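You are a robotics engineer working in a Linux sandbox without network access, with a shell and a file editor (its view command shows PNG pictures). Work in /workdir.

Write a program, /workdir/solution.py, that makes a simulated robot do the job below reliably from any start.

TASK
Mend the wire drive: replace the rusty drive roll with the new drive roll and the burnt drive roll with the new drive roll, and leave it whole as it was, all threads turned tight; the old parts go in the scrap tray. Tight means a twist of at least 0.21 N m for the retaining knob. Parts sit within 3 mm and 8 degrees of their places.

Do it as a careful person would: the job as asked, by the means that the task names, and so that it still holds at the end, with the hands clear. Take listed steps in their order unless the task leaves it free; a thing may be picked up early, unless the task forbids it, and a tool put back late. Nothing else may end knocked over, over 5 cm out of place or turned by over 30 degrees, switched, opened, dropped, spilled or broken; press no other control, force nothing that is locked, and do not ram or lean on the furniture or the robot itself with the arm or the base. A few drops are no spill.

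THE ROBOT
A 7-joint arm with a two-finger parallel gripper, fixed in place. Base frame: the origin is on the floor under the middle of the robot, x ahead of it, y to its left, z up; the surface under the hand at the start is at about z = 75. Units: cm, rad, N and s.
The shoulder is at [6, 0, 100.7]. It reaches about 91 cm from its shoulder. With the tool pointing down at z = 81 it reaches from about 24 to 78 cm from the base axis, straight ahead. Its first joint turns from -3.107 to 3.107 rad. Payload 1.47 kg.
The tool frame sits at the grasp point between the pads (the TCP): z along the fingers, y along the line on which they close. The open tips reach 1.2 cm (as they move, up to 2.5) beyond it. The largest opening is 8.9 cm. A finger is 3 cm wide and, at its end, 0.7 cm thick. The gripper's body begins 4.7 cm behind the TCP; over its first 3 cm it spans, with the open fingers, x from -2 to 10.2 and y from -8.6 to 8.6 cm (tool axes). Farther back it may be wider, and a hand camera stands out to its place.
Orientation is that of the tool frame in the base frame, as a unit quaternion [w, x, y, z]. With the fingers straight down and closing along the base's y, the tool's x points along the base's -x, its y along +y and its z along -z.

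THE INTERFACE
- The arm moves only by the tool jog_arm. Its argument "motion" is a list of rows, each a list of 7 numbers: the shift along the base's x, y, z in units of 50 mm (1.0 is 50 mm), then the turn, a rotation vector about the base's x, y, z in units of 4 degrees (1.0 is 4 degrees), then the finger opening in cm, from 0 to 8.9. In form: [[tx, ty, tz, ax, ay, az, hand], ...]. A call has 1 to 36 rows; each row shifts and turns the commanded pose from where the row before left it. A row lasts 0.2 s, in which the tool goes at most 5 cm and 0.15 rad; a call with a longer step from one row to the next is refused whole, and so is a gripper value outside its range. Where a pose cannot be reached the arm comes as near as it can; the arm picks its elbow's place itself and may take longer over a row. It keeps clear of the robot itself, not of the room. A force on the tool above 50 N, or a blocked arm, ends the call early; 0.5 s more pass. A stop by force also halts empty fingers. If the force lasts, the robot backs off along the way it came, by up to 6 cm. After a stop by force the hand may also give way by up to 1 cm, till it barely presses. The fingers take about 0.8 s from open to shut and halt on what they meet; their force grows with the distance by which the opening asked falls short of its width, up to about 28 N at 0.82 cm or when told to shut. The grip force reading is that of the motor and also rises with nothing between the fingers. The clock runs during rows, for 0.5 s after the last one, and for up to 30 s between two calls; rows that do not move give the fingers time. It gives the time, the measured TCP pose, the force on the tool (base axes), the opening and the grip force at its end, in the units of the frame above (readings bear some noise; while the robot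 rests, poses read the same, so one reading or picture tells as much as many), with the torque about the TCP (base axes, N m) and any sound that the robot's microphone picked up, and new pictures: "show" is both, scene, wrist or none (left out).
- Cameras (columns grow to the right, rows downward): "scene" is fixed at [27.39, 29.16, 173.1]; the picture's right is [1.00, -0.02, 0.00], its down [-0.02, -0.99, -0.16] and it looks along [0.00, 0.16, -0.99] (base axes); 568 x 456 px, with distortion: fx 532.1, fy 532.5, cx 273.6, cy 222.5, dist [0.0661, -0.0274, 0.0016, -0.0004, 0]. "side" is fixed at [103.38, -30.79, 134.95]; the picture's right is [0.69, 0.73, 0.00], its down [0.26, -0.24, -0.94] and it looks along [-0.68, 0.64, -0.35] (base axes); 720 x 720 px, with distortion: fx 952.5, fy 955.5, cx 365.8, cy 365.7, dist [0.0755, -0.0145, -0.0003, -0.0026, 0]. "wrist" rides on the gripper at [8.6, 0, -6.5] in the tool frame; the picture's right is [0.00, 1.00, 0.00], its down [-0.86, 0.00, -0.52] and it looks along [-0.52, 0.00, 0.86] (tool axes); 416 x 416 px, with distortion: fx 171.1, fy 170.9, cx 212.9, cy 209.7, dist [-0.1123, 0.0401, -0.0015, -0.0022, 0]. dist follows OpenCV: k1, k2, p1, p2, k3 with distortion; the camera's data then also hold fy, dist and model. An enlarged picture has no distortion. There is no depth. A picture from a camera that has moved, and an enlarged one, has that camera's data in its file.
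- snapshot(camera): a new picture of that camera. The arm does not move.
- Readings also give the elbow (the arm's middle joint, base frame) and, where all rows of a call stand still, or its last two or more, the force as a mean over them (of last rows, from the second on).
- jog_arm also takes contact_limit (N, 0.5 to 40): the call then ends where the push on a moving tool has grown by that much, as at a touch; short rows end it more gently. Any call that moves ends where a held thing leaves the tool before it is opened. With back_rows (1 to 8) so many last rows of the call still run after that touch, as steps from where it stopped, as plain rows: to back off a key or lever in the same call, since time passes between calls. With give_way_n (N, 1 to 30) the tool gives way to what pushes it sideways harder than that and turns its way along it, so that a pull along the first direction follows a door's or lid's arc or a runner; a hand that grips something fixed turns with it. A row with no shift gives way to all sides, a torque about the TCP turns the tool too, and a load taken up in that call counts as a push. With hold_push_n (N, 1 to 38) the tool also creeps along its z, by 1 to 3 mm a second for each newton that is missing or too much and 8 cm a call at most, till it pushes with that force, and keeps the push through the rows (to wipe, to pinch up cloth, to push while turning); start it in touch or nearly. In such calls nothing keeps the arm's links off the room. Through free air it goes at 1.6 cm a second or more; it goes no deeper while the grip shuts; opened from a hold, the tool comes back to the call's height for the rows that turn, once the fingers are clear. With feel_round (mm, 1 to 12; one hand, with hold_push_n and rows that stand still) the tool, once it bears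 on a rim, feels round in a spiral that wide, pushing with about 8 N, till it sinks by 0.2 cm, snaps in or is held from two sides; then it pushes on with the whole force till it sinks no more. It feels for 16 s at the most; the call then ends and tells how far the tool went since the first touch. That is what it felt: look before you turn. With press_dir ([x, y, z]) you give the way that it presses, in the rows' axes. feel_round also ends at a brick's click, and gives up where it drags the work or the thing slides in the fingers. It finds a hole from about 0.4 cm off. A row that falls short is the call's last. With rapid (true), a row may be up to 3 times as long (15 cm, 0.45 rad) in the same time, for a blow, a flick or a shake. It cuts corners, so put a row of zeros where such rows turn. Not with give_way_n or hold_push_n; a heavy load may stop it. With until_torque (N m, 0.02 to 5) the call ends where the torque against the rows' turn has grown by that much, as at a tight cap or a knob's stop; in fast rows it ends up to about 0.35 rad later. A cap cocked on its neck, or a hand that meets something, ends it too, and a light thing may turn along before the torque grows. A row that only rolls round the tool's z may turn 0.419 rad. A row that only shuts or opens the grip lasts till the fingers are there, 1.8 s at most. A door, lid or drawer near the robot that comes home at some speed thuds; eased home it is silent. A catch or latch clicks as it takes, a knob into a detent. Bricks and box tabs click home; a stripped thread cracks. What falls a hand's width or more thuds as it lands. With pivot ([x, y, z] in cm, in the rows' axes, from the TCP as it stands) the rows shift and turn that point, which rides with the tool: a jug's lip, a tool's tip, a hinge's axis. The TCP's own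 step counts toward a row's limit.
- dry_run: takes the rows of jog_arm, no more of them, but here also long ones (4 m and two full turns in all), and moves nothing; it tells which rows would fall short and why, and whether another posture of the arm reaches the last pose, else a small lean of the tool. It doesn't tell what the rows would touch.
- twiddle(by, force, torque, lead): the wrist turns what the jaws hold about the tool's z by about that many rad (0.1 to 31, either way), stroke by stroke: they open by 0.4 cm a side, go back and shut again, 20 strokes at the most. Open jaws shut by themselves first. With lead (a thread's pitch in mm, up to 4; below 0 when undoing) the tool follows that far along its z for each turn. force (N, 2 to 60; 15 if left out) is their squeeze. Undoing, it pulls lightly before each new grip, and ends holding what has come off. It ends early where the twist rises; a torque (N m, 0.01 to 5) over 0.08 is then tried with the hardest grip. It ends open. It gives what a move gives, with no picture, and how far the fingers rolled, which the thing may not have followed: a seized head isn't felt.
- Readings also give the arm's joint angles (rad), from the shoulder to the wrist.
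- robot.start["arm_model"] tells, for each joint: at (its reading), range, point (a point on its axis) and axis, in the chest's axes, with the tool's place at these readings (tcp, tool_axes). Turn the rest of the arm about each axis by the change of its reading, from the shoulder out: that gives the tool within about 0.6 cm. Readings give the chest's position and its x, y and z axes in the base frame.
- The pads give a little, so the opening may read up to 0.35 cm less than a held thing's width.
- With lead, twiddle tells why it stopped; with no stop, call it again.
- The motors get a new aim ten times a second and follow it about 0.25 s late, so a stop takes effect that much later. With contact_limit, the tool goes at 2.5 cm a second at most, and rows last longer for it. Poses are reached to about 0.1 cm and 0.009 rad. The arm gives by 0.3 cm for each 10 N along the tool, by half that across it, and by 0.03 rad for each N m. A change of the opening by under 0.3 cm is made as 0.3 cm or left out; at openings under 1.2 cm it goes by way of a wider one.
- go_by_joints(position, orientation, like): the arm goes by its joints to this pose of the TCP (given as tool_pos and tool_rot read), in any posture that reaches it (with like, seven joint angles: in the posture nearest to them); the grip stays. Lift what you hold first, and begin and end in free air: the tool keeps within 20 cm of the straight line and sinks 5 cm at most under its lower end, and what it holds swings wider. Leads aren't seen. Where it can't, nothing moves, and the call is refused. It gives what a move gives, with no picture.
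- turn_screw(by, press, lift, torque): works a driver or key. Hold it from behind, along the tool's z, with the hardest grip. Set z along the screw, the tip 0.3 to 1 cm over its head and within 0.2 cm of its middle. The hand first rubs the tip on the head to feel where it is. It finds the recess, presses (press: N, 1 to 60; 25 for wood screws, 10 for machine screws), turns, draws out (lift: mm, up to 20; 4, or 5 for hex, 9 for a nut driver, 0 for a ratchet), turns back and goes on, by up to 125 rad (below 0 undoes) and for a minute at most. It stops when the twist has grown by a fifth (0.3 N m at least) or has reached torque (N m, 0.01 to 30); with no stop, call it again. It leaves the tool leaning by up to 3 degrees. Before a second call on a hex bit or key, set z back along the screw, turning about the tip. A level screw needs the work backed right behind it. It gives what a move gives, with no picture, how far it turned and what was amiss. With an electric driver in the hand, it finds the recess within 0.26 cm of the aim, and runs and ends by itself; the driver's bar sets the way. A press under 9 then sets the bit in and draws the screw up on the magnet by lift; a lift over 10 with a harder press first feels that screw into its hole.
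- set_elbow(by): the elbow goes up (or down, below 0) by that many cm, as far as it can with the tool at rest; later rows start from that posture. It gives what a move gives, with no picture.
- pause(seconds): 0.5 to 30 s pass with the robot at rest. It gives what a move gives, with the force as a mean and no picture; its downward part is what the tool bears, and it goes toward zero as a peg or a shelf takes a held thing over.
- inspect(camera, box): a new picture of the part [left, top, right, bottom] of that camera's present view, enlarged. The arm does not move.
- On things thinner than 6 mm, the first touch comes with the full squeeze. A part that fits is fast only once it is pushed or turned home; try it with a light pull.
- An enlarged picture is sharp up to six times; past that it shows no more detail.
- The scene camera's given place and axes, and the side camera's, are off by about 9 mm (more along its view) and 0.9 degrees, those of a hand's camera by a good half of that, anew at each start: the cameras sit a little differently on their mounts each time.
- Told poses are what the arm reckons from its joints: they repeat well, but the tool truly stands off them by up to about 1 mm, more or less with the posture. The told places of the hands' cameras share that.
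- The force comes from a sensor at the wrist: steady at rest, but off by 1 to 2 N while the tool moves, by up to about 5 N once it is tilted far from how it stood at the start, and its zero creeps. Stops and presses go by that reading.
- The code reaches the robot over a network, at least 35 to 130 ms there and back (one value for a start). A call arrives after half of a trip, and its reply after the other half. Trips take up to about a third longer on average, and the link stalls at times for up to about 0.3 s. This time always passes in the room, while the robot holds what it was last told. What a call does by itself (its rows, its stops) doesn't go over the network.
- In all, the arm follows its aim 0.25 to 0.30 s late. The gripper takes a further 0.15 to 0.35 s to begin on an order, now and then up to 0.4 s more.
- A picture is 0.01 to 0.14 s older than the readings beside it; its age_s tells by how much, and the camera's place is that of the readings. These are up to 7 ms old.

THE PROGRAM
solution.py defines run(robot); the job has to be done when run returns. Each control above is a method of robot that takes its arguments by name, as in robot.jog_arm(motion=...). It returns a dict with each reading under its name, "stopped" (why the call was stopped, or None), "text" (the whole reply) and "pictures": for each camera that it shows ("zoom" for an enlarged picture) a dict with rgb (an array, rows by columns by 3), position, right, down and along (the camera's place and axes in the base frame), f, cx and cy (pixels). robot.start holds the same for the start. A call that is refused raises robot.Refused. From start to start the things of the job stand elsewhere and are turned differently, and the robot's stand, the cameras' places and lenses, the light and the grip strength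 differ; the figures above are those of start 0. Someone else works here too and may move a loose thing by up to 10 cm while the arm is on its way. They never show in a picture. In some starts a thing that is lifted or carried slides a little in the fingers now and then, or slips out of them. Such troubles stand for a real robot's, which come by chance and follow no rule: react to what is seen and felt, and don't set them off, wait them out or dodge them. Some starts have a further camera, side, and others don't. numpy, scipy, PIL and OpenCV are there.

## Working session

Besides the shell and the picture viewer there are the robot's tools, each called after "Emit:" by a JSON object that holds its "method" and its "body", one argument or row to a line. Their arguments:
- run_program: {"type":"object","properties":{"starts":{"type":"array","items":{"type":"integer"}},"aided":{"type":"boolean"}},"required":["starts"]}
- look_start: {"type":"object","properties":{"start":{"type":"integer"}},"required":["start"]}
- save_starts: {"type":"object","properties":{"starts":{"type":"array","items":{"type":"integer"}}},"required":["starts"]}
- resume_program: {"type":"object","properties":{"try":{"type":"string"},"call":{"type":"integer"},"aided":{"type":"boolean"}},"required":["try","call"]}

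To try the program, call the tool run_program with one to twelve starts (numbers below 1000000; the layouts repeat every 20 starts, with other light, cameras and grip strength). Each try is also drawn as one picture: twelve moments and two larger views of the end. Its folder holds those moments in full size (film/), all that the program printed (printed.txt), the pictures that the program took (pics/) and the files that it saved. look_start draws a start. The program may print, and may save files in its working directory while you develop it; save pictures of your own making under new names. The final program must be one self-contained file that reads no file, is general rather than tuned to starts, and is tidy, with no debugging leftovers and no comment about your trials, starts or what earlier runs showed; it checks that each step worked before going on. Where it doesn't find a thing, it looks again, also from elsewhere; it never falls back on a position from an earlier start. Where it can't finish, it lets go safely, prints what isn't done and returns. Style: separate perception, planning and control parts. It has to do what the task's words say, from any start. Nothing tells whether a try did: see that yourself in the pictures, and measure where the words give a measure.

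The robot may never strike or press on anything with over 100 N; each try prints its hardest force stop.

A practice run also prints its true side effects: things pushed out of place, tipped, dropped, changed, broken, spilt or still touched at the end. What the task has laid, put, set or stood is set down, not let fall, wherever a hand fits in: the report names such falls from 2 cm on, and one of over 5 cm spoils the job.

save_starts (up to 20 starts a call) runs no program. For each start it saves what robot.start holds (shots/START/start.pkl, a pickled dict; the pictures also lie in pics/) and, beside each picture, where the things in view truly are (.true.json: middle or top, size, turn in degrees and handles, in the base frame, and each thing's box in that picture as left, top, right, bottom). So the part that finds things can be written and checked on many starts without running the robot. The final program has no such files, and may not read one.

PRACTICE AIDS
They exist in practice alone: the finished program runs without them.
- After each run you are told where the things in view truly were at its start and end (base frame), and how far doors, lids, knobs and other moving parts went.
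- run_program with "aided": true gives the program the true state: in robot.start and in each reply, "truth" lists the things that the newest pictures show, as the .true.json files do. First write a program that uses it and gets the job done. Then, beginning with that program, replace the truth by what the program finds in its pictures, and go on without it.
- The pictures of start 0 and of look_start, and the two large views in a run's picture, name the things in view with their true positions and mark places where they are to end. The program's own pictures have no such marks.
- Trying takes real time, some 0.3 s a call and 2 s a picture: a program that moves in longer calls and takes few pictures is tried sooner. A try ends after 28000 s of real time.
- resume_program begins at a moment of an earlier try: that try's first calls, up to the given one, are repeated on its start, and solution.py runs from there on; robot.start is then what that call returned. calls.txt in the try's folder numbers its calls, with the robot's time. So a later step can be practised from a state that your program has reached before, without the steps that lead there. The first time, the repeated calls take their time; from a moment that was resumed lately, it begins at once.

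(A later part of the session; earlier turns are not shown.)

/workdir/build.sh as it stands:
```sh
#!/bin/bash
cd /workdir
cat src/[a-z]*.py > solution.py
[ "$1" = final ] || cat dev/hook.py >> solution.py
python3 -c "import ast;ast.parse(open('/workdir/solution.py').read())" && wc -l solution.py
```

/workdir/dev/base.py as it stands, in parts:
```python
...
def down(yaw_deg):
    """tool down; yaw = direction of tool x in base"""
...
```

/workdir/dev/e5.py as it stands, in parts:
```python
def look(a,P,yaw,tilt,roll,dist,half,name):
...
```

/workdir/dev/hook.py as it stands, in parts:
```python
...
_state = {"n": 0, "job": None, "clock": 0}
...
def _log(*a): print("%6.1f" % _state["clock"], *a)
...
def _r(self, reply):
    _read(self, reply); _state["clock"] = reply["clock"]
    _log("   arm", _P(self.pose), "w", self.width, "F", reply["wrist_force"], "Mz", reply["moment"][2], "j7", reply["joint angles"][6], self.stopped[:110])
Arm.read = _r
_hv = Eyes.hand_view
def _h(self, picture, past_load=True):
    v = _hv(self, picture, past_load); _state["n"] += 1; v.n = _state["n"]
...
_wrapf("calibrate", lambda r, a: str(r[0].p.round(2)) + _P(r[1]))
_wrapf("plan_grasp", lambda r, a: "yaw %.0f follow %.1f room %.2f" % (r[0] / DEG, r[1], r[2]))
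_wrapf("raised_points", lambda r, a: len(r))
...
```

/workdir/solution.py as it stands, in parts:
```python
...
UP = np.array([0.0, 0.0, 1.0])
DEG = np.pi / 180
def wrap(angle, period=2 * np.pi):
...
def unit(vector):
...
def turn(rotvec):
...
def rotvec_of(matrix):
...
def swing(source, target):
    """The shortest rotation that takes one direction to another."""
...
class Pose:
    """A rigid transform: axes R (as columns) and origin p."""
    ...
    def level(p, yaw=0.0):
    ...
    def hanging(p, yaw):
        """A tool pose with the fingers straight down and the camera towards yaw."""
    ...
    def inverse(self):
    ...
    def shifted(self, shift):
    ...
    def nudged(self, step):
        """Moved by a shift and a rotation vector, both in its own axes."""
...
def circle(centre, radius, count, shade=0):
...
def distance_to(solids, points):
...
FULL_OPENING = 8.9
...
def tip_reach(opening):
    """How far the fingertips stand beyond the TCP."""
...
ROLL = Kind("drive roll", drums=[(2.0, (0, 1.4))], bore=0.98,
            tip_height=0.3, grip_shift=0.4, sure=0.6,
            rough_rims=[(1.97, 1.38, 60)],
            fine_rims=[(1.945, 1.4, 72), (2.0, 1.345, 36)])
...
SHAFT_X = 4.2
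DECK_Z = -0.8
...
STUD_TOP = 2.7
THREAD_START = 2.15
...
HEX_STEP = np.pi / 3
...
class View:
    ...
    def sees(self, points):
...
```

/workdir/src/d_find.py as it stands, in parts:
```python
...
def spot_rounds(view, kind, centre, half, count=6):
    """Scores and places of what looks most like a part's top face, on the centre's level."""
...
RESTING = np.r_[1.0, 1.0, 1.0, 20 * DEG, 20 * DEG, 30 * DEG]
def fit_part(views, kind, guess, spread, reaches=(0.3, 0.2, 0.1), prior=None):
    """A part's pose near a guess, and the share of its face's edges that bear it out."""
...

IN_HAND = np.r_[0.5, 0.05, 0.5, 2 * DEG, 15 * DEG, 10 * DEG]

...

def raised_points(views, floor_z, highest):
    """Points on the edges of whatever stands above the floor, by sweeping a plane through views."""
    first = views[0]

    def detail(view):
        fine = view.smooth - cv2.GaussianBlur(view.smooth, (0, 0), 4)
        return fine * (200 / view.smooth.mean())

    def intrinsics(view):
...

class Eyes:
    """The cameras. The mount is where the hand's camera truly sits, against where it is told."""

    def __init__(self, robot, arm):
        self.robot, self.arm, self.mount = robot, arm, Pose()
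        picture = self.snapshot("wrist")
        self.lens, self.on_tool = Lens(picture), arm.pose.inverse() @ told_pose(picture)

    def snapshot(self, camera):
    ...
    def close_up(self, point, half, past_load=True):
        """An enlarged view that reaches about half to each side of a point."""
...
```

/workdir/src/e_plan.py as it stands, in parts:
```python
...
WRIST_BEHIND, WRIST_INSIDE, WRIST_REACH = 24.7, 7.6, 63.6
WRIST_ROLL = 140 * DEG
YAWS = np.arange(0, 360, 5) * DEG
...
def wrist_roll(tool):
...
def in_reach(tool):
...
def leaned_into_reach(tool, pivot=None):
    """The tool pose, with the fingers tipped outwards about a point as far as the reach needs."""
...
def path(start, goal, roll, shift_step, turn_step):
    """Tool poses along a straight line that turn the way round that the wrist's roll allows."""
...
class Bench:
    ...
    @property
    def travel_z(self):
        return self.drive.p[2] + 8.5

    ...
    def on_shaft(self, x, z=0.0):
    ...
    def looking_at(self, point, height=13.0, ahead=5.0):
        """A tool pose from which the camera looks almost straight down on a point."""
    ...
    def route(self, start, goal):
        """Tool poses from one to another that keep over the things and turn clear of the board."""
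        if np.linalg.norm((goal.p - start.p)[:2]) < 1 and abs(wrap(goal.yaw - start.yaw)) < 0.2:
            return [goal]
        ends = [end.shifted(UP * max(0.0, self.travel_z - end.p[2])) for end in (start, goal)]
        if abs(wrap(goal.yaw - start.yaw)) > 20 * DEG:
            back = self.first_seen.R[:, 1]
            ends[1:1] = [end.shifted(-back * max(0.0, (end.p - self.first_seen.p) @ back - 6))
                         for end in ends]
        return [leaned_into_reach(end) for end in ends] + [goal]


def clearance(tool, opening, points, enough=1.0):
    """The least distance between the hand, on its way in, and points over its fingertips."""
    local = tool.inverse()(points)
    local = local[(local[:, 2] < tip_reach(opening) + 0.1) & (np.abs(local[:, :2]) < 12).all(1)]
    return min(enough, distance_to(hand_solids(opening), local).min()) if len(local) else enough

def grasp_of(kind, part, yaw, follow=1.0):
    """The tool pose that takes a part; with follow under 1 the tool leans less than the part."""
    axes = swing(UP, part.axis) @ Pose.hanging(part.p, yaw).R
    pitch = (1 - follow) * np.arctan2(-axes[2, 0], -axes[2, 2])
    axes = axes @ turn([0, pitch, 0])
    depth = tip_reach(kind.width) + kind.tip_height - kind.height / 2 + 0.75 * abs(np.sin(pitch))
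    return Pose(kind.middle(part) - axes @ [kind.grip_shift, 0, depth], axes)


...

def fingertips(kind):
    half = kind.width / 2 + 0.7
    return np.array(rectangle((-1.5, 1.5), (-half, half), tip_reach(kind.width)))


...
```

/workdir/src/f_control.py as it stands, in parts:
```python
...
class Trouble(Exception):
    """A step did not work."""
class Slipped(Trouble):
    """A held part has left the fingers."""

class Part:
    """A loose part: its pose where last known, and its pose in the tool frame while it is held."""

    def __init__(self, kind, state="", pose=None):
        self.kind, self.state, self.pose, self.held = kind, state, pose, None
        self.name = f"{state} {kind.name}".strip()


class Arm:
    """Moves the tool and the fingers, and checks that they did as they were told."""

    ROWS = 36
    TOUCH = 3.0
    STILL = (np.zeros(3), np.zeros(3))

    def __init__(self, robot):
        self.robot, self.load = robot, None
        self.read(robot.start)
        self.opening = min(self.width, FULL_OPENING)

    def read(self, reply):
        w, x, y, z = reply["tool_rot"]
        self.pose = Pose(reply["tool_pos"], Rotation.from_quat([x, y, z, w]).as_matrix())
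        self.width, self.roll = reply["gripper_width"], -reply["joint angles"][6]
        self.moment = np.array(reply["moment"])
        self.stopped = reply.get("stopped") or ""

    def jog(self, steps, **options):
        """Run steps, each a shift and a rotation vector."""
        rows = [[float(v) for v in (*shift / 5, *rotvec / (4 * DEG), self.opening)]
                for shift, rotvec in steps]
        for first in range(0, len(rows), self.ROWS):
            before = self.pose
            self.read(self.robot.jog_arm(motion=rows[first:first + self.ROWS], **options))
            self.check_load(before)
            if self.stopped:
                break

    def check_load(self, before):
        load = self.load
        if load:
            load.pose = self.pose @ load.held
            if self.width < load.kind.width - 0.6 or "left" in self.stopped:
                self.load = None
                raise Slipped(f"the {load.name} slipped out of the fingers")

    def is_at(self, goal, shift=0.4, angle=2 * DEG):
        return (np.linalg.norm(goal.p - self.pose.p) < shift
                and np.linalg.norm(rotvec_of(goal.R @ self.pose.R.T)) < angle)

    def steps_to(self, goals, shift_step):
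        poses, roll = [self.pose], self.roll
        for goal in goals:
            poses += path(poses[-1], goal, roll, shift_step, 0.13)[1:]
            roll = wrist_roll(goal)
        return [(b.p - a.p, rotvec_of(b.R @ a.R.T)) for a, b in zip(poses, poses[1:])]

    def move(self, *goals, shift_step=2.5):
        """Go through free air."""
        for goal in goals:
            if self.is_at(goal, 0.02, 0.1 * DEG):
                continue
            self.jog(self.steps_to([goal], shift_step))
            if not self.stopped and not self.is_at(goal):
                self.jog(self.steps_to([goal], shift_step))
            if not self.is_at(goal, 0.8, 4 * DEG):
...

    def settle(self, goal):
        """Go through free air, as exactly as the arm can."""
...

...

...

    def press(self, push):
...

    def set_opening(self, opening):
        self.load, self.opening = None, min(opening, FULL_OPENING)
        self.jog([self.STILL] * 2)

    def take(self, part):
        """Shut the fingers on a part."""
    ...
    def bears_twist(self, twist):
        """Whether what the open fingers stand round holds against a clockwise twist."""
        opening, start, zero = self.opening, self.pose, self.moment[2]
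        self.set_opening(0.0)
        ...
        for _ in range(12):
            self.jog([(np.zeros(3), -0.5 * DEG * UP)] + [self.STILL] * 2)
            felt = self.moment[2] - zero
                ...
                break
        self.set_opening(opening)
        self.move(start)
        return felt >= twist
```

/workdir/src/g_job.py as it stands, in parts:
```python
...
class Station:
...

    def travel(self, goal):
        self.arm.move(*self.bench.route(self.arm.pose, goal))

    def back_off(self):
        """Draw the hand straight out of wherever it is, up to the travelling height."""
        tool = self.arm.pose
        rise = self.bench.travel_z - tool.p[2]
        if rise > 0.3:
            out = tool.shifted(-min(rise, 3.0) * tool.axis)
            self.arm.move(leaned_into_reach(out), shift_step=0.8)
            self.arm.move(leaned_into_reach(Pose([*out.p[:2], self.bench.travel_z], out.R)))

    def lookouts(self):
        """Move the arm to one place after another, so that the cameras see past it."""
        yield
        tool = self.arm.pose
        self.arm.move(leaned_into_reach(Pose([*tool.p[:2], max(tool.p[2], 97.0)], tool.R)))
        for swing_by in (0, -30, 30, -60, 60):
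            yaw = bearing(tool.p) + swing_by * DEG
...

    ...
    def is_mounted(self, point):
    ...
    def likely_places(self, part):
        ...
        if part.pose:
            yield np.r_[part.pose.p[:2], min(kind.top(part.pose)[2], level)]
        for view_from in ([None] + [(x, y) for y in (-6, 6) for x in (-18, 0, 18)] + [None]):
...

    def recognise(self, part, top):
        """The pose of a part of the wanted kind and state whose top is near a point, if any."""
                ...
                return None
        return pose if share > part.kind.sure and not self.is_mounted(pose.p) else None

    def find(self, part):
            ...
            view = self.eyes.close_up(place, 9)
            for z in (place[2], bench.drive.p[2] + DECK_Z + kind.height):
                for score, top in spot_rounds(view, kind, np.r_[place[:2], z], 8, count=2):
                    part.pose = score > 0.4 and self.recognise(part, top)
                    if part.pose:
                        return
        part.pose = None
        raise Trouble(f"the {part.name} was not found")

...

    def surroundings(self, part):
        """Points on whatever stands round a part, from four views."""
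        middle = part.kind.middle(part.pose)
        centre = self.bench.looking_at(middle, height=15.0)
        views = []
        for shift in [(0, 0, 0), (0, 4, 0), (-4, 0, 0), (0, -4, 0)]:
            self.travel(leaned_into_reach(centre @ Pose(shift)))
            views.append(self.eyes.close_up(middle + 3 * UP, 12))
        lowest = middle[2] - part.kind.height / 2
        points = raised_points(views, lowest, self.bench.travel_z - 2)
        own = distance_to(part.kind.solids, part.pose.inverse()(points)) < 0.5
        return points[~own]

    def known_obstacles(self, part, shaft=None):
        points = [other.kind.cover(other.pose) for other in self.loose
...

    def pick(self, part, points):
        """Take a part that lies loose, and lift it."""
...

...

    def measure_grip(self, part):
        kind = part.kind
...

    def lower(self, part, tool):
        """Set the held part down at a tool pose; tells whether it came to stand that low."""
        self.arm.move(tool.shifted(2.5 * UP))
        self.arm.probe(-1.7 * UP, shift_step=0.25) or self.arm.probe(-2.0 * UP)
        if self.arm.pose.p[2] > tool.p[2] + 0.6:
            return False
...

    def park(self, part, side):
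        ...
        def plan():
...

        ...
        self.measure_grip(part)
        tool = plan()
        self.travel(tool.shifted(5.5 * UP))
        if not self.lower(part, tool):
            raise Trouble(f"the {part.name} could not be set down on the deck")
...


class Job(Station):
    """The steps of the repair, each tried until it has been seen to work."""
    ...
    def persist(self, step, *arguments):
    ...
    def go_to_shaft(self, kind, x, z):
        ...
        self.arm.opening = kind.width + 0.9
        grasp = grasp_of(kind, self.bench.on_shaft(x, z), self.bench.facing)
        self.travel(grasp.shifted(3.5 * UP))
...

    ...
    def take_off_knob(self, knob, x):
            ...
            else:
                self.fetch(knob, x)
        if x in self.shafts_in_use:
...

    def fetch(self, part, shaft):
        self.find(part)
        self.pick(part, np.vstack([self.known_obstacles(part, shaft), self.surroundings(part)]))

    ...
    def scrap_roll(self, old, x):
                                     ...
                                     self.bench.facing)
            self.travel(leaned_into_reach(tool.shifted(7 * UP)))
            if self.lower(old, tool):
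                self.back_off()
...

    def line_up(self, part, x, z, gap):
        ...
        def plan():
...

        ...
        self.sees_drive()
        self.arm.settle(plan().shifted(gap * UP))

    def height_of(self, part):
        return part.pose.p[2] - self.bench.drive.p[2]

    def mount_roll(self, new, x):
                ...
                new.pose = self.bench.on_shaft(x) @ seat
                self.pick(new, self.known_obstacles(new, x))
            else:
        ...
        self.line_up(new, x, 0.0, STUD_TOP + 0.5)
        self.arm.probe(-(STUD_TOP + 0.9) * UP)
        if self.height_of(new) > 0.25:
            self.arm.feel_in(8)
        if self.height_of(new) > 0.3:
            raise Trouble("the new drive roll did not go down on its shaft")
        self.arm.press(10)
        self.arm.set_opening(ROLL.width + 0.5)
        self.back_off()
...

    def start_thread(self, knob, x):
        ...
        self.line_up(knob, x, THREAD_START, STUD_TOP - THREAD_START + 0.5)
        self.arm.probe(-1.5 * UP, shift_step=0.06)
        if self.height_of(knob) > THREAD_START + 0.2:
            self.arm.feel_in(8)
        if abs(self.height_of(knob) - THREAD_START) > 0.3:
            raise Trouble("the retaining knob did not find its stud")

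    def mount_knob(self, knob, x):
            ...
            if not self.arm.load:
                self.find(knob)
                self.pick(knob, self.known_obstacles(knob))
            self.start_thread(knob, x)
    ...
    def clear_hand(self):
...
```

```bash
cd /workdir && python3 - <<'E'
import re
s=open('src/d_find.py').read()
a=s.index('def raised_points'); b=s.index('class Eyes')
s=s[:a]+'''class Sweep:
    """A view without distortion, made ready to be compared with others plane by plane."""

    BLIND = 500.0

    def __init__(self, view):
        (fx, fy), (cx, cy) = view.lens.f, view.lens.centre
        self.eye, self.size = view.camera.p, tuple(int(n) for n in view.lens.size)
        self.rays = view.camera.R @ np.linalg.inv([[fx, 0, cx], [0, fy, cy], [0, 0, 1]])
        self.detail = (view.smooth - cv2.GaussianBlur(view.smooth, (0, 0), 4)) / view.smooth.mean()
        self.detail *= 200
        columns, rows = np.meshgrid(*(np.arange(4, n, 8) for n in self.size))
        far = self.eye + 25 * unit(self.directions(columns.ravel(), rows.ravel()))
        blind = ndimage.binary_dilation(~view.sees(far).reshape(rows.shape), iterations=2)
        self.blind = cv2.resize(blind.astype(np.uint8), self.size) > 0

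    def directions(self, columns, rows):
        return np.c_[columns, rows, np.ones(len(rows))] @ self.rays.T

    def mismatch(self, other, z):
        """How unlike each pixel is to the other view, if what it shows lies at height z."""
        onto = np.outer(self.eye - other.eye, self.rays[2]) / (z - self.eye[2]) + self.rays
        image = np.where(other.blind[..., None], np.float32(self.BLIND), other.detail)
        warped = cv2.warpPerspective(image, np.linalg.inv(other.rays) @ onto, self.size,
                                     flags=cv2.INTER_LINEAR | cv2.WARP_INVERSE_MAP,
                                     borderValue=(self.BLIND,) * 3)
        return cv2.blur(np.abs(warped - self.detail).sum(-1), (7, 7))


def raised_points(views, floor_z, highest):
    """Points on the edges of whatever stands on the floor.

    The first view is the middle one; the others follow in pairs, taken from opposite sides of it.
    """
    first, *others = (Sweep(view) for view in views)
    height = first.eye[2]
    levels = height - 1 / np.linspace(1 / (height - floor_z + 2.5), 1 / (height - highest), 56)
    costs = np.array([sum(np.minimum(first.mismatch(a, z), first.mismatch(b, z))
                          for a, b in zip(others[::2], others[1::2])) / 2 for z in levels])
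    best, least = costs.argmin(0), costs.min(0)
    energy = cv2.blur(np.abs(first.detail).sum(-1), (7, 7))
    slope = np.hypot(*np.gradient(first.detail, axis=(0, 1))).sum(-1)
    on_edge = (slope > 3) & (slope > 0.8 * ndimage.maximum_filter(slope, 5)) & ~first.blind
    sure = (least < 0.65 * energy) & (least < 0.7 * costs[levels < floor_z + 0.3].min(0))
    rows, columns = np.nonzero(on_edge & sure & (best < len(levels) - 1)
                               & (levels[best] > floor_z + 0.6))
    directions = first.directions(columns, rows)
    drops = (levels[best[rows, columns]] - height) / directions[:, 2]
    points = first.eye + directions * drops[:, None]
    points = points[cKDTree(points).query_ball_point(points, 0.6, return_length=True) >= 6]
    return points[np.unique(np.round(points / 0.2), axis=0, return_index=True)[1]]


def filled_out(points, floor_z):
    """The points, and more round the tall ones: glass shows little but its foot and highlights."""
    tall = points[points[:, 2] > floor_z + 6.5]
    if len(tall) == 0:
        return points
    gaps, nearest = cKDTree(tall[:, :2]).query(points[:, :2])
    under = np.c_[points[:, :2], tall[nearest, 2] + 1.0][gaps < 2.2]
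    return np.vstack([points] + [under + shift for shift in circle((0, 0, 0), 0.4, 6).points])


'''+s[b:]
open('src/d_find.py','w').write(s)

s=open('src/e_plan.py').read()
a=s.index('def grasp_of'); b=s.index('def fingertips')
s=s[:a]+'''class Grasp:
    """A way to take a part: the camera's yaw, and the tool's lean about the closing line."""

    def __init__(self, yaw, pitch=0.0):
        self.yaw, self.pitch = yaw, pitch

    def tool(self, kind, part):
        axes = swing(UP, part.axis) @ Pose.hanging(part.p, self.yaw).R @ turn([0, self.pitch, 0])
        shift = -0.9 * np.sign(self.pitch) if self.pitch else kind.grip_shift
        over_tips = (kind.tip_height + 0.6 * abs(np.sin(self.pitch))) / np.cos(self.pitch)
        return Pose(part.p - axes @ [shift, 0, tip_reach(kind.width) + over_tips], axes)

    def is_like(self, other):
        return abs(wrap(self.yaw - other.yaw)) < 20 * DEG and self.pitch == other.pitch


def plan_grasp(kind, part, points, seen, failed):
    """The best grasp that is unlike those that failed, or None if none leaves the hand room.

    Of the points, those only seen may belong to things that are taller than they look.
    """
    opening, best = kind.width + 1.0, (-np.inf, None)
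    points = np.vstack([points, seen])
    points = points[np.linalg.norm((points - part.p)[:, :2], axis=1) < 18]
    if_tall = np.c_[seen[::3, :2], np.full(len(seen[::3]), part.p[2] + 11)]
    for pitch in np.array([0, 12, -12, 24, -24]) * DEG:
        for grasp in (Grasp(yaw, pitch) for yaw in YAWS):
            tool = grasp.tool(kind, part)
            skew = abs(wrap(grasp.yaw + np.pi / 2 - part.yaw, HEX_STEP)) if kind.bore else 0.0
            cost = (4 * abs(tool.R[2, 1]) + 0.2 * skew + 0.02 * wrist_roll(tool) ** 2
                    + 0.35 * (pitch != 0) + 0.3 * abs(pitch))
            if (1.5 - cost < best[0] or tool.tilt > 32 * DEG or abs(wrist_roll(tool)) > WRIST_ROLL
                    or not in_reach(tool.shifted(-4 * tool.axis))
                    or any(grasp.is_like(other) for other in failed)):
                continue
            room = clearance(tool, opening, points, enough=1.5)
            if room > 0:
                merit = np.sqrt(room) + 0.2 * max(-1.0, clearance(tool, opening, if_tall)) - cost
                best = max(best, (merit, grasp), key=lambda option: option[0])
    return best[1]


'''+s[b:]
s=s.replace("WRIST_ROLL = 140 * DEG","WRIST_ROLL = 155 * DEG")
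s=s.replace('''        """Tool poses from one to another that keep over the things and turn clear of the board."""
        if np.linalg.norm((goal.p - start.p)[:2]) < 1 and abs(wrap(goal.yaw - start.yaw)) < 0.2:
            return [goal]
''','''        """Tool poses that lead over the things to above a goal, and turn clear of the board."""
''')
s=s.replace('''        return [leaned_into_reach(end) for end in ends] + [goal]
''','''        return [leaned_into_reach(end) for end in ends]

    def drawn_back(self, tool):
        """The tool pose moved back along the fingers to the travelling height."""
        distance = max(0.0, self.travel_z - tool.p[2]) / np.cos(tool.tilt)
        return leaned_into_reach(tool.shifted(-distance * tool.axis))
''')
open('src/e_plan.py','w').write(s)

s=open('src/f_control.py').read()
a=s.index('class Arm'); b=s.index('    def set_opening')
s=s[:a]+'''class Arm:
    """Moves the tool and the fingers, and checks that they did as they were told.

    The pose is the one measured, the aim the one commanded.
    """

    ROWS = 36
    TOUCH = 3.0

    def __init__(self, robot):
        self.robot, self.load = robot, None
        self.read(robot.start)
        self.aim, self.opening = self.pose, min(self.width, FULL_OPENING)

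    def read(self, reply):
        w, x, y, z = reply["tool_rot"]
        self.pose = Pose(reply["tool_pos"], Rotation.from_quat([x, y, z, w]).as_matrix())
        self.width, self.roll = reply["gripper_width"], -reply["joint angles"][6]
        self.moment = np.array(reply["moment"])
        self.stopped = reply.get("stopped") or ""

    def is_at(self, goal, shift=0.4, angle=2.5 * DEG):
        return (np.linalg.norm(goal.p - self.pose.p) < shift
                and np.linalg.norm(rotvec_of(goal.R @ self.pose.R.T)) < angle)

    def jog(self, poses, **options):
        """Lead the aim through poses, one to a row, until something stops the arm."""
        for first in range(0, len(poses), self.ROWS):
            leg = [self.aim] + poses[first:first + self.ROWS]
            rows = [[*(b.p - a.p) / 5, *rotvec_of(b.R @ a.R.T) / (4 * DEG), self.opening]
                    for a, b in zip(leg, leg[1:])]
            self.read(self.robot.jog_arm(motion=np.array(rows).tolist(), **options))
            followed = not self.stopped and self.is_at(leg[-1])
            self.aim = leg[-1] if followed else self.pose
            self.check_load()
            if not followed:
                return

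    def check_load(self):
        load = self.load
        if load:
            load.pose = self.pose @ load.held
            if self.width < load.kind.width - 0.6 or "left the tool" in self.stopped:
                self.load = None
                raise Slipped(f"the {load.name} slipped out of the fingers")

    def go(self, goal, shift_step, **options):
        for _ in range(2):
            self.jog(path(self.aim, goal, self.roll, shift_step, 0.13)[1:], **options)
            if self.stopped or self.is_at(goal):
                break
        error = self.aim.inverse() @ self.pose
        self.aim = self.aim.nudged(0.25 * np.r_[error.p, rotvec_of(error.R)])

    def move(self, *goals, shift_step=2.5):
        """Go through free air."""
        for goal in goals:
            if not self.is_at(goal, 0.15, 0.8 * DEG):
                self.go(goal, shift_step)
                if not self.is_at(goal, 0.8, 4 * DEG):
                    raise Trouble(f"the arm fell short ({self.stopped or 'out of reach'})")

    def approach(self, goal):
        """Go slowly where the hand is near things."""
        self.go(goal, 0.3, contact_limit=self.TOUCH)
        if not self.is_at(goal):
            raise Blocked("the hand met something on its way")

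    def probe(self, shift, shift_step=0.1, limit=TOUCH):
        """Go on by a shift until the tool touches something. Tells whether it did."""
        shares = np.linspace(0, 1, int(np.linalg.norm(shift) / shift_step) + 2)[1:]
        self.jog([self.aim.shifted(share * shift) for share in shares], contact_limit=limit)
        return bool(self.stopped)

    def feel_in(self):
        """Feel round for the way down, and end with the held part resting lightly."""
        self.jog([self.aim] * 10, hold_push_n=8, feel_round=3, press_dir=[0, 0, -1])
        if not self.stopped:
            self.probe(-0.5 * UP, shift_step=0.05, limit=2.0)

'''+s[b:]
s=s.replace('''class Part:''','''class Blocked(Trouble):
    """The hand has touched something that it should have passed."""


class Part:''')
s=s.replace('''        self.name = f"{state} {kind.name}".strip()
''','''        self.name = f"{state} {kind.name}".strip()
        self.failed_grasps = []
''')
s=s.replace("self.jog([self.STILL] * 2)\n\n    def take","self.jog([self.aim] * 2)\n\n    def take")
s=s.replace('''        self.opening = min(self.width, FULL_OPENING)
        return self.stopped''','''        self.aim, self.opening = self.pose, min(self.width, FULL_OPENING)
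        return self.stopped''')
s=s.replace('''        opening, start, zero = self.opening, self.pose, self.moment[2]''','''        opening, zero = self.opening, self.moment[2]''')
s=s.replace('''            self.jog([(np.zeros(3), -0.5 * DEG * UP)] + [self.STILL] * 2)''','''            self.jog([self.aim @ Pose.level((0, 0, 0), 0.5 * DEG)] * 3)''')
s=s.replace('''        self.set_opening(opening)
        self.move(start)
''','''        self.set_opening(opening)
''')
open('src/f_control.py','w').write(s)

s=open('src/g_job.py').read()
a=s.index('    def travel'); b=s.index('    def lookouts')
s=s[:a]+'''    def travel(self, goal):
        """Go to a tool pose; under the travelling height the hand goes only along its fingers."""
        tool = self.arm.pose
        if np.linalg.norm((goal.p - tool.p)[:2]) > 1 or abs(wrap(goal.yaw - tool.yaw)) > 10 * DEG:
            self.back_off()
            self.arm.move(*self.bench.route(self.arm.pose, self.bench.drawn_back(goal)))
        if goal.p[2] < self.bench.travel_z - 0.1:
            self.arm.approach(goal)
        else:
            self.arm.move(goal)

    def back_off(self):
        tool = self.arm.pose
        if tool.p[2] < self.bench.travel_z - 0.3:
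            near = leaned_into_reach(tool.shifted(-2.5 * tool.axis))
            self.arm.move(near, self.bench.drawn_back(near), shift_step=1.0)

'''+s[b:]
a=s.index('    def surroundings'); b=s.index('    def known_obstacles')
s=s[:a]+'''    def surroundings(self, part):
        """Points on whatever stands round a part."""
        middle, views = part.kind.middle(part.pose), []
        centre = self.bench.looking_at(middle, height=18.0, ahead=6.0)
        for shift in [(0, 0, 0), (0, 4, 0), (0, -4, 0), (-3.5, 0, 0), (3.5, 0, 0)]:
            self.travel(leaned_into_reach(centre @ Pose(shift)))
            views.append(self.eyes.close_up(middle + 5 * UP, 12.5))
        floor_z = middle[2] - part.kind.height / 2
        points = raised_points(views, floor_z, self.bench.travel_z - 2)
        own = distance_to(part.kind.solids, part.pose.inverse()(points)) < 0.5
        return filled_out(points[~own], floor_z)

'''+s[b:]
a=s.index('    def pick'); b=s.index('    def measure_grip')
s=s[:a]+'''    def pick(self, part, shaft):
        """Take a part that lies loose, and lift it."""
        kind = part.kind
        grasp = plan_grasp(kind, part.pose, self.known_obstacles(part, shaft),
                           self.surroundings(part), part.failed_grasps)
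        if not grasp:
            raise Trouble(f"the hand has no room at the {part.name}")
        tool = grasp.tool(kind, part.pose)
        self.arm.set_opening(kind.width + 1.0)
        try:
            self.travel(tool.shifted(-4 * tool.axis))
            view = self.eyes.close_up(kind.middle(part.pose), 3.4)
            seen, share = fit_part([view], kind, part.pose, np.r_[0.5, 0.5, 0.1, RESTING[3:]])
            if share < kind.sure or np.linalg.norm(seen.p - part.pose.p) > 0.8:
                raise Trouble(f"the {part.name} is no longer where it was")
            part.pose = levelled(seen)
            self.close_in(grasp.tool(kind, part.pose), kind)
        except Blocked:
            part.failed_grasps.append(grasp)
            raise
        part.failed_grasps = []
        self.arm.take(part)
        self.back_off()

    def close_in(self, tool, kind):
        """Bring the open fingers down beside a part."""
        self.arm.approach(tool.shifted(-(kind.height - kind.tip_height + 0.6) * tool.axis))
        self.arm.probe(tool.p - self.arm.aim.p, shift_step=0.15)
        if not self.arm.is_at(tool, 0.35):
            raise Blocked(f"the fingers met something beside the {kind.name}")

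'''+s[b:]
s=s.replace('''        self.arm.move(tool.shifted(2.5 * UP))
        self.arm.probe(-1.7 * UP, shift_step=0.25) or self.arm.probe(-2.0 * UP)
''','''        self.travel(leaned_into_reach(tool.shifted(3.0 * UP)))
        self.arm.approach(tool.shifted(2.0 * UP))
        self.arm.probe(-3.3 * UP)
''')
s=s.replace('''        tool = plan()
        self.travel(tool.shifted(5.5 * UP))
        if not self.lower(part, tool):''','''        if not self.lower(part, plan()):''')
s=s.replace('''            self.travel(leaned_into_reach(tool.shifted(7 * UP)))
''','')
s=s.replace("grasp_of(kind, self.bench.on_shaft(x, z), self.bench.facing)","Grasp(self.bench.facing).tool(kind, self.bench.on_shaft(x, z))")
s=s.replace('''        self.pick(part, np.vstack([self.known_obstacles(part, shaft), self.surroundings(part)]))''','''        self.pick(part, shaft)''')
s=s.replace("self.pick(new, self.known_obstacles(new, x))","self.pick(new, x)")
s=s.replace('''                self.find(knob)
                self.pick(knob, self.known_obstacles(knob))''','''                self.fetch(knob, x)''')
s=s.replace("self.arm.settle(plan().shifted(gap * UP))","self.arm.approach(plan().shifted(gap * UP))")
s=s.replace('''        self.arm.probe(-(STUD_TOP + 0.9) * UP)
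        if self.height_of(new) > 0.25:
            self.arm.feel_in(8)
        if self.height_of(new) > 0.3:
            raise Trouble("the new drive roll did not go down on its shaft")
        self.arm.press(10)
''','''        if not self.slide_down(new, 0.0):
            raise Trouble("the new drive roll did not go down on its shaft")
''')
s=s.replace('''        self.arm.probe(-1.5 * UP, shift_step=0.06)
        if self.height_of(knob) > THREAD_START + 0.2:
            self.arm.feel_in(8)
        if abs(self.height_of(knob) - THREAD_START) > 0.3:
''','''        if not self.slide_down(knob, THREAD_START):
''')
s=s.replace('''    def height_of(self, part):
        return part.pose.p[2] - self.bench.drive.p[2]
''','''    def slide_down(self, part, z):
        """Lower a held part on its shaft, feeling for the way if it catches. Tells if it is down."""
        def gap():
            return part.pose.p[2] - self.bench.drive.p[2] - z

        for limit in (3.0, 5.0):
            if gap() > 0.25:
                self.arm.probe(-(gap() + 0.45) * UP, shift_step=0.08, limit=limit)
        if gap() > 0.25:
            self.arm.feel_in()
        return -0.4 < gap() < 0.28
''')
s=s.replace('''        return pose if share > part.kind.sure and not self.is_mounted(pose.p) else None''','''        return levelled(pose) if share > part.kind.sure and not self.is_mounted(pose.p) else None''')
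s=s.replace('''            yield np.r_[part.pose.p[:2], min(kind.top(part.pose)[2], level)]''','''            yield np.r_[part.pose.p[:2], level]''')
s=s.replace('''            for z in (place[2], bench.drive.p[2] + DECK_Z + kind.height):
                for score, top in spot_rounds(view, kind, np.r_[place[:2], z], 8, count=2):
                    part.pose = score > 0.4 and self.recognise(part, top)
                    if part.pose:
                        return
''','''            spots = [spot for z in (place[2], bench.drive.p[2] + DECK_Z + kind.height)
                     for spot in spot_rounds(view, kind, np.r_[place[:2], z], 8, count=2)]
            for score, top in sorted(spots, key=lambda spot: -spot[0]):
                part.pose = score > 0.4 and self.recognise(part, top)
                if part.pose:
                    return
''')
open('src/g_job.py','w').write(s)
s=open('src/d_find.py').read()
s=s.replace('''IN_HAND = ''','''def levelled(pose):
    """A pose that is level within what a picture can tell, made quite level."""
    return Pose.level(pose.p, pose.yaw) if pose.tilt < 4 * DEG else pose


IN_HAND = ''')
open('src/d_find.py','w').write(s)
s=open('dev/hook.py').read()
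s=s.replace('''"yaw %.0f follow %.1f room %.2f" % (r[0] / DEG, r[1], r[2]))''','''r and "yaw %.0f pitch %.0f room %.2f" % (r.yaw / DEG, r.pitch / DEG, clearance(r.tool(a[0], a[1]), a[0].width + 1, np.vstack([a[2], a[3]]), 3)))''')
s=s.replace('''self.stopped[:110])''','''self.stopped[:110])
    extra = [l for l in reply["text"].split("\\n") if l and not l.startswith(("clock", "tool_", "wrist_f", "moment", "gripper_w", "grip_f", "joint a", "elbow", "chest", "stopped"))]
    if extra: _log("      text", " | ".join(extra)[:300])''')
open('dev/hook.py','w').write(s)
E
cat > dev/x_survey.py <<'E'

def _survey_only(self):
    self.persist(self.survey)
    for i in range(2):
        new = Part(ROLL, "new")
        self.find(new)
        plan_grasp(ROLL, new.pose, self.known_obstacles(new, -SHAFT_X), self.surroundings(new), [])
        print("roll", new.pose.p.round(2), "last view", _state["n"])
        _pickle.dump((new.pose.p, new.pose.R, _state["n"]), open("roll%d.pkl" % i, "wb"))
        p = new.pose.p
        old = self.is_mounted
        self.is_mounted = lambda q, p=p: np.linalg.norm((q - p)[:2]) < 2 or old(q)
        lp = self.likely_places
        self.likely_places = lambda part, p=p: (q for q in lp(part) if np.linalg.norm((q - p)[:2]) > 3)
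        self.clear_hand() if False else self.travel(self.bench.looking_at(self.bench.drive([17, 0, 0])))
Job.run = _survey_only
E
./build.sh && cat dev/x_survey.py >> solution.py && sed -i 's/^        old = self.is_mounted/        old = Station.is_mounted.__get__(self)/; s/^        lp = self.likely_places/        lp = Station.likely_places.__get__(self)/' solution.py
```

```text
1766 solution.py
```

Emit:
{"method": "run_program", "body": {
  "starts": [1,11,5,26,17],
  "aided": true
}}

```text
start 1: the program ran to its end; ended at 64 s after 48 calls; force stops 0; side effects: none; picture: runs/015_start1/film.png
truly, at the start (base frame, cm): new drive roll middle [3.8, 67.9, 75.7], turned 73.0 degrees; new drive roll middle [6.1, 57.8, 75.6], turned -159.0 degrees; retaining knob middle [22.3, 62.3, 83.6], turned 0.0 degrees; retaining knob middle [30.7, 62.3, 83.6], turned 0.0 degrees; rusty drive roll middle [22.3, 62.3, 81.5], turned 0.0 degrees; burnt drive roll middle [30.7, 62.3, 81.5], turned 0.0 degrees; scrap tray top [44.1, 66.0, 75.4], turned 0.0 degrees; wire drive middle [26.5, 66.5, 79.8], turned 0.0 degrees; red valve knob middle [0.2, 58.0, 75.9], turned 0.0 degrees; red float middle [3.3, 63.5, 75.9], turned 0.0 degrees
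truly, at the end (base frame, cm): new drive roll middle [3.8, 67.9, 75.7], turned 73.0 degrees; new drive roll middle [6.1, 57.8, 75.6], turned -159.0 degrees; retaining knob middle [22.3, 62.3, 83.6], turned 0.0 degrees; retaining knob middle [30.7, 62.3, 83.6], turned 0.0 degrees; rusty drive roll middle [22.3, 62.3, 81.5], turned 0.0 degrees; burnt drive roll middle [30.7, 62.3, 81.5], turned 0.0 degrees; scrap tray top [44.1, 66.0, 75.4], turned 0.0 degrees; scrap tray middle [44.1, 66.0, 76.2], turned 0.0 degrees; bracket top middle [59.2, 54.5, 76.3], turned 90.0 degrees; wire drive middle [26.5, 66.5, 79.8], turned 0.0 degrees; bracket web middle [59.2, 69.0, 78.1], turned 90.0 degrees; bracket foot middle [68.2, 58.5, 76.3], turned 90.0 degrees; bracket rib middle [68.2, 73.5, 78.1], turned 0.0 degrees; wire drive leaflet middle [28.8, 89.4, 87.3], turned 1.0 degrees; red float middle [3.3, 63.5, 75.9], turned 0.0 degrees
roll [ 5.88 57.87 74.94] last view 15
roll [ 3.77 67.93 75.08] last view 22
 clock 63.8

start 11: the program ran to its end; ended at 63 s after 47 calls; force stops 0; side effects: none; picture: runs/015_start11/film.png
truly, at the start (base frame, cm): new drive roll middle [4.3, 63.1, 75.7], turned 58.0 degrees; new drive roll middle [12.5, 60.7, 75.7], turned 10.0 degrees; retaining knob middle [22.3, 57.3, 83.6], turned 0.0 degrees; retaining knob middle [30.7, 57.3, 83.6], turned 0.0 degrees; rusty drive roll middle [22.3, 57.3, 81.5], turned 0.0 degrees; burnt drive roll middle [30.7, 57.3, 81.5], turned 0.0 degrees; scrap tray top [44.1, 61.0, 75.4], turned 0.0 degrees; wire drive middle [26.5, 61.5, 79.8], turned 0.0 degrees; red valve knob middle [0.2, 53.0, 75.9], turned 0.0 degrees; red float middle [3.3, 58.5, 75.9], turned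 0.0 degrees
truly, at the end (base frame, cm): new drive roll middle [4.3, 63.1, 75.7], turned 58.0 degrees; new drive roll middle [12.5, 60.7, 75.7], turned 10.0 degrees; retaining knob middle [22.3, 57.3, 83.6], turned 0.0 degrees; retaining knob middle [30.7, 57.3, 83.6], turned 0.0 degrees; rusty drive roll middle [22.3, 57.3, 81.5], turned 0.0 degrees; burnt drive roll middle [30.7, 57.3, 81.5], turned 0.0 degrees; scrap tray top [44.1, 61.0, 75.4], turned 0.0 degrees; scrap tray middle [44.1, 61.0, 76.2], turned 0.0 degrees; bracket top middle [59.2, 49.5, 76.3], turned 90.0 degrees; wire drive middle [26.5, 61.5, 79.8], turned 0.0 degrees; bracket web middle [59.2, 64.0, 78.1], turned 90.0 degrees; bracket foot middle [68.2, 53.5, 76.3], turned 90.0 degrees; bracket rib middle [68.2, 68.5, 78.1], turned 0.0 degrees; wire drive leaflet middle [28.5, 84.2, 87.3], turned 0.0 degrees; red float middle [3.3, 58.5, 75.9], turned 0.0 degrees
roll [ 4.48 63.12 75.02] last view 14
roll [12.7  60.65 75.03] last view 21
 clock 62.7

start 5: the program ran to its end; ended at 69 s after 56 calls; force stops 0; side effects: none; picture: runs/015_start5/film.png
truly, at the start (base frame, cm): new drive roll middle [16.0, 49.9, 75.7], turned 120.0 degrees; new drive roll middle [11.2, 62.8, 75.7], turned -21.0 degrees; retaining knob middle [27.3, 57.3, 83.6], turned 0.0 degrees; retaining knob middle [35.7, 57.3, 83.6], turned 0.0 degrees; rusty drive roll middle [27.3, 57.3, 81.5], turned 0.0 degrees; burnt drive roll middle [35.7, 57.3, 81.5], turned 0.0 degrees; scrap tray top [49.1, 61.0, 75.4], turned 0.0 degrees; flow meter block middle [-10.0, 58.0, 78.3], turned 0.0 degrees; red valve knob middle [5.2, 53.0, 75.9], turned 0.0 degrees; hose tail middle [4.3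, 63.0, 77.5], turned 0.0 degrees; red float middle [8.3, 58.5, 75.9], turned 0.0 degrees; pressure gauge middle [-10.0, 69.5, 77.5], turned 0.0 degrees; flow tube middle [1.0, 69.8, 79.2], turned 0.0 degrees; tube cover middle [7.5, 69.0, 80.1], turned 0.0 degrees; sintered filter middle [-16.2, 67.0, 75.9], turned 0.0 degrees; flow tube middle [-21.0, 69.8, 79.2], turned 0.0 degrees
truly, at the end (base frame, cm): new drive roll middle [16.0, 49.9, 75.7], turned 120.0 degrees; new drive roll middle [11.2, 62.8, 75.7], turned -21.0 degrees; retaining knob middle [27.3, 57.3, 83.6], turned 0.0 degrees; retaining knob middle [35.7, 57.3, 83.6], turned 0.0 degrees; rusty drive roll middle [27.3, 57.3, 81.5], turned 0.0 degrees; burnt drive roll middle [35.7, 57.3, 81.5], turned 0.0 degrees; scrap tray top [49.1, 61.0, 75.4], turned 0.0 degrees; scrap tray middle [49.1, 61.0, 76.2], turned 0.0 degrees; bracket top middle [64.2, 49.5, 76.3], turned 90.0 degrees; wire drive middle [31.5, 61.5, 79.8], turned 0.0 degrees; bracket web middle [64.2, 64.0, 78.1], turned 90.0 degrees; bracket foot middle [73.2, 53.5, 76.3], turned 90.0 degrees; bracket rib middle [73.2, 68.5, 78.1], turned 0.0 degrees; wire drive leaflet middle [33.5, 84.2, 87.3], turned 0.0 degrees; red float middle [8.3, 58.5, 75.9], turned 0.0 degrees
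roll [16.04 49.94 75.04] last view 20
roll [11.26 62.89 75.08] last view 27
 clock 69.2

start 26: the program ran to its end; ended at 67 s after 51 calls; force stops 0; side effects: none; picture: runs/015_start26/film.png
truly, at the start (base frame, cm): new drive roll middle [28.1, 29.1, 75.7], turned -46.0 degrees; new drive roll middle [32.0, 35.6, 75.5], turned 38.0 degrees; retaining knob middle [38.6, 21.2, 83.6], turned -45.0 degrees; retaining knob middle [44.5, 15.3, 83.6], turned -45.0 degrees; rusty drive roll middle [38.6, 21.2, 81.5], turned -45.0 degrees; burnt drive roll middle [44.5, 15.3, 81.5], turned -45.0 degrees; scrap tray top [56.6, 8.4, 75.4], turned -45.0 degrees; wire drive middle [44.5, 21.2, 79.8], turned -45.0 degrees; scrap tray middle [56.6, 8.4, 76.2], turned -45.0 degrees; bracket top middle [59.2, -10.4, 76.3], turned 45.0 degrees; bracket web middle [69.4, -0.1, 78.1], turned 45.0 degrees; wire drive leaflet middle [62.0, 35.8, 87.3], turned -45.0 degrees; red float middle [26.0, 35.5, 75.9], turned -45.0 degrees
truly, at the end (base frame, cm): new drive roll middle [28.1, 29.1, 75.7], turned -46.0 degrees; new drive roll middle [32.0, 35.6, 75.5], turned 38.0 degrees; retaining knob middle [38.6, 21.2, 83.6], turned -45.0 degrees; retaining knob middle [44.5, 15.3, 83.6], turned -45.0 degrees; rusty drive roll middle [38.6, 21.2, 81.5], turned -45.0 degrees; burnt drive roll middle [44.5, 15.3, 81.5], turned -45.0 degrees; scrap tray top [56.6, 8.4, 75.4], turned -45.0 degrees; scrap tray middle [56.6, 8.4, 76.2], turned -45.0 degrees; bracket top middle [59.2, -10.4, 76.3], turned 45.0 degrees; wire drive middle [44.5, 21.2, 79.8], turned -45.0 degrees; bracket web middle [69.4, -0.1, 78.1], turned 45.0 degrees; bracket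 foot middle [68.4, -13.9, 76.3], turned 45.0 degrees; bracket rib middle [79.0, -3.3, 78.1], turned -45.0 degrees; wire drive leaflet middle [62.0, 35.8, 87.3], turned -45.0 degrees; red float middle [26.0, 35.5, 75.9], turned -45.0 degrees
roll [28.06 29.12 74.99] last view 18
roll [32.24 35.4  74.88] last view 25
 clock 66.7

start 17: the program ran to its end; ended at 68 s after 58 calls; force stops 0; side effects: none; picture: runs/015_start17/film.png
truly, at the start (base frame, cm): new drive roll middle [16.4, 42.9, 75.5], turned 88.0 degrees; new drive roll middle [15.9, 55.6, 75.7], turned -165.0 degrees; retaining knob middle [27.3, 52.3, 83.6], turned 0.0 degrees; retaining knob middle [35.7, 52.3, 83.6], turned 0.0 degrees; rusty drive roll middle [27.3, 52.3, 81.5], turned 0.0 degrees; burnt drive roll middle [35.7, 52.3, 81.5], turned 0.0 degrees; scrap tray top [49.1, 56.0, 75.4], turned 0.0 degrees; red valve knob middle [5.2, 48.0, 75.9], turned 0.0 degrees; flow meter block middle [-10.0, 53.0, 78.3], turned 0.0 degrees; red float middle [8.3, 53.5, 75.9], turned 0.0 degrees; hose tail middle [4.3, 58.0, 77.5], turned 0.0 degrees; tube cover middle [7.5, 64.0, 80.1], turned 0.0 degrees; flow tube middle [1.0, 64.8, 79.2], turned 0.0 degrees; pressure gauge middle [-10.0, 64.5, 77.5], turned 0.0 degrees
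truly, at the end (base frame, cm): new drive roll middle [16.4, 42.9, 75.5], turned 88.0 degrees; new drive roll middle [15.9, 55.6, 75.7], turned -165.0 degrees; retaining knob middle [27.3, 52.3, 83.6], turned 0.0 degrees; retaining knob middle [35.7, 52.3, 83.6], turned 0.0 degrees; rusty drive roll middle [27.3, 52.3, 81.5], turned 0.0 degrees; burnt drive roll middle [35.7, 52.3, 81.5], turned 0.0 degrees; scrap tray top [49.1, 56.0, 75.4], turned 0.0 degrees; scrap tray middle [49.1, 56.0, 76.2], turned 0.0 degrees; bracket top middle [64.2, 44.5, 76.3], turned 90.0 degrees; wire drive middle [31.5, 56.5, 79.8], turned 0.0 degrees; bracket web middle [64.2, 59.0, 78.1], turned 90.0 degrees; bracket foot middle [73.2, 48.5, 76.3], turned 90.0 degrees; bracket rib middle [73.2, 63.5, 78.1], turned 0.0 degrees; wire drive leaflet middle [33.5, 79.2, 87.3], turned 0.0 degrees; red float middle [8.3, 53.5, 75.9], turned 0.0 degrees
roll [15.97 55.58 74.94] last view 22
roll [16.51 43.22 74.81] last view 29
 clock 67.8
```

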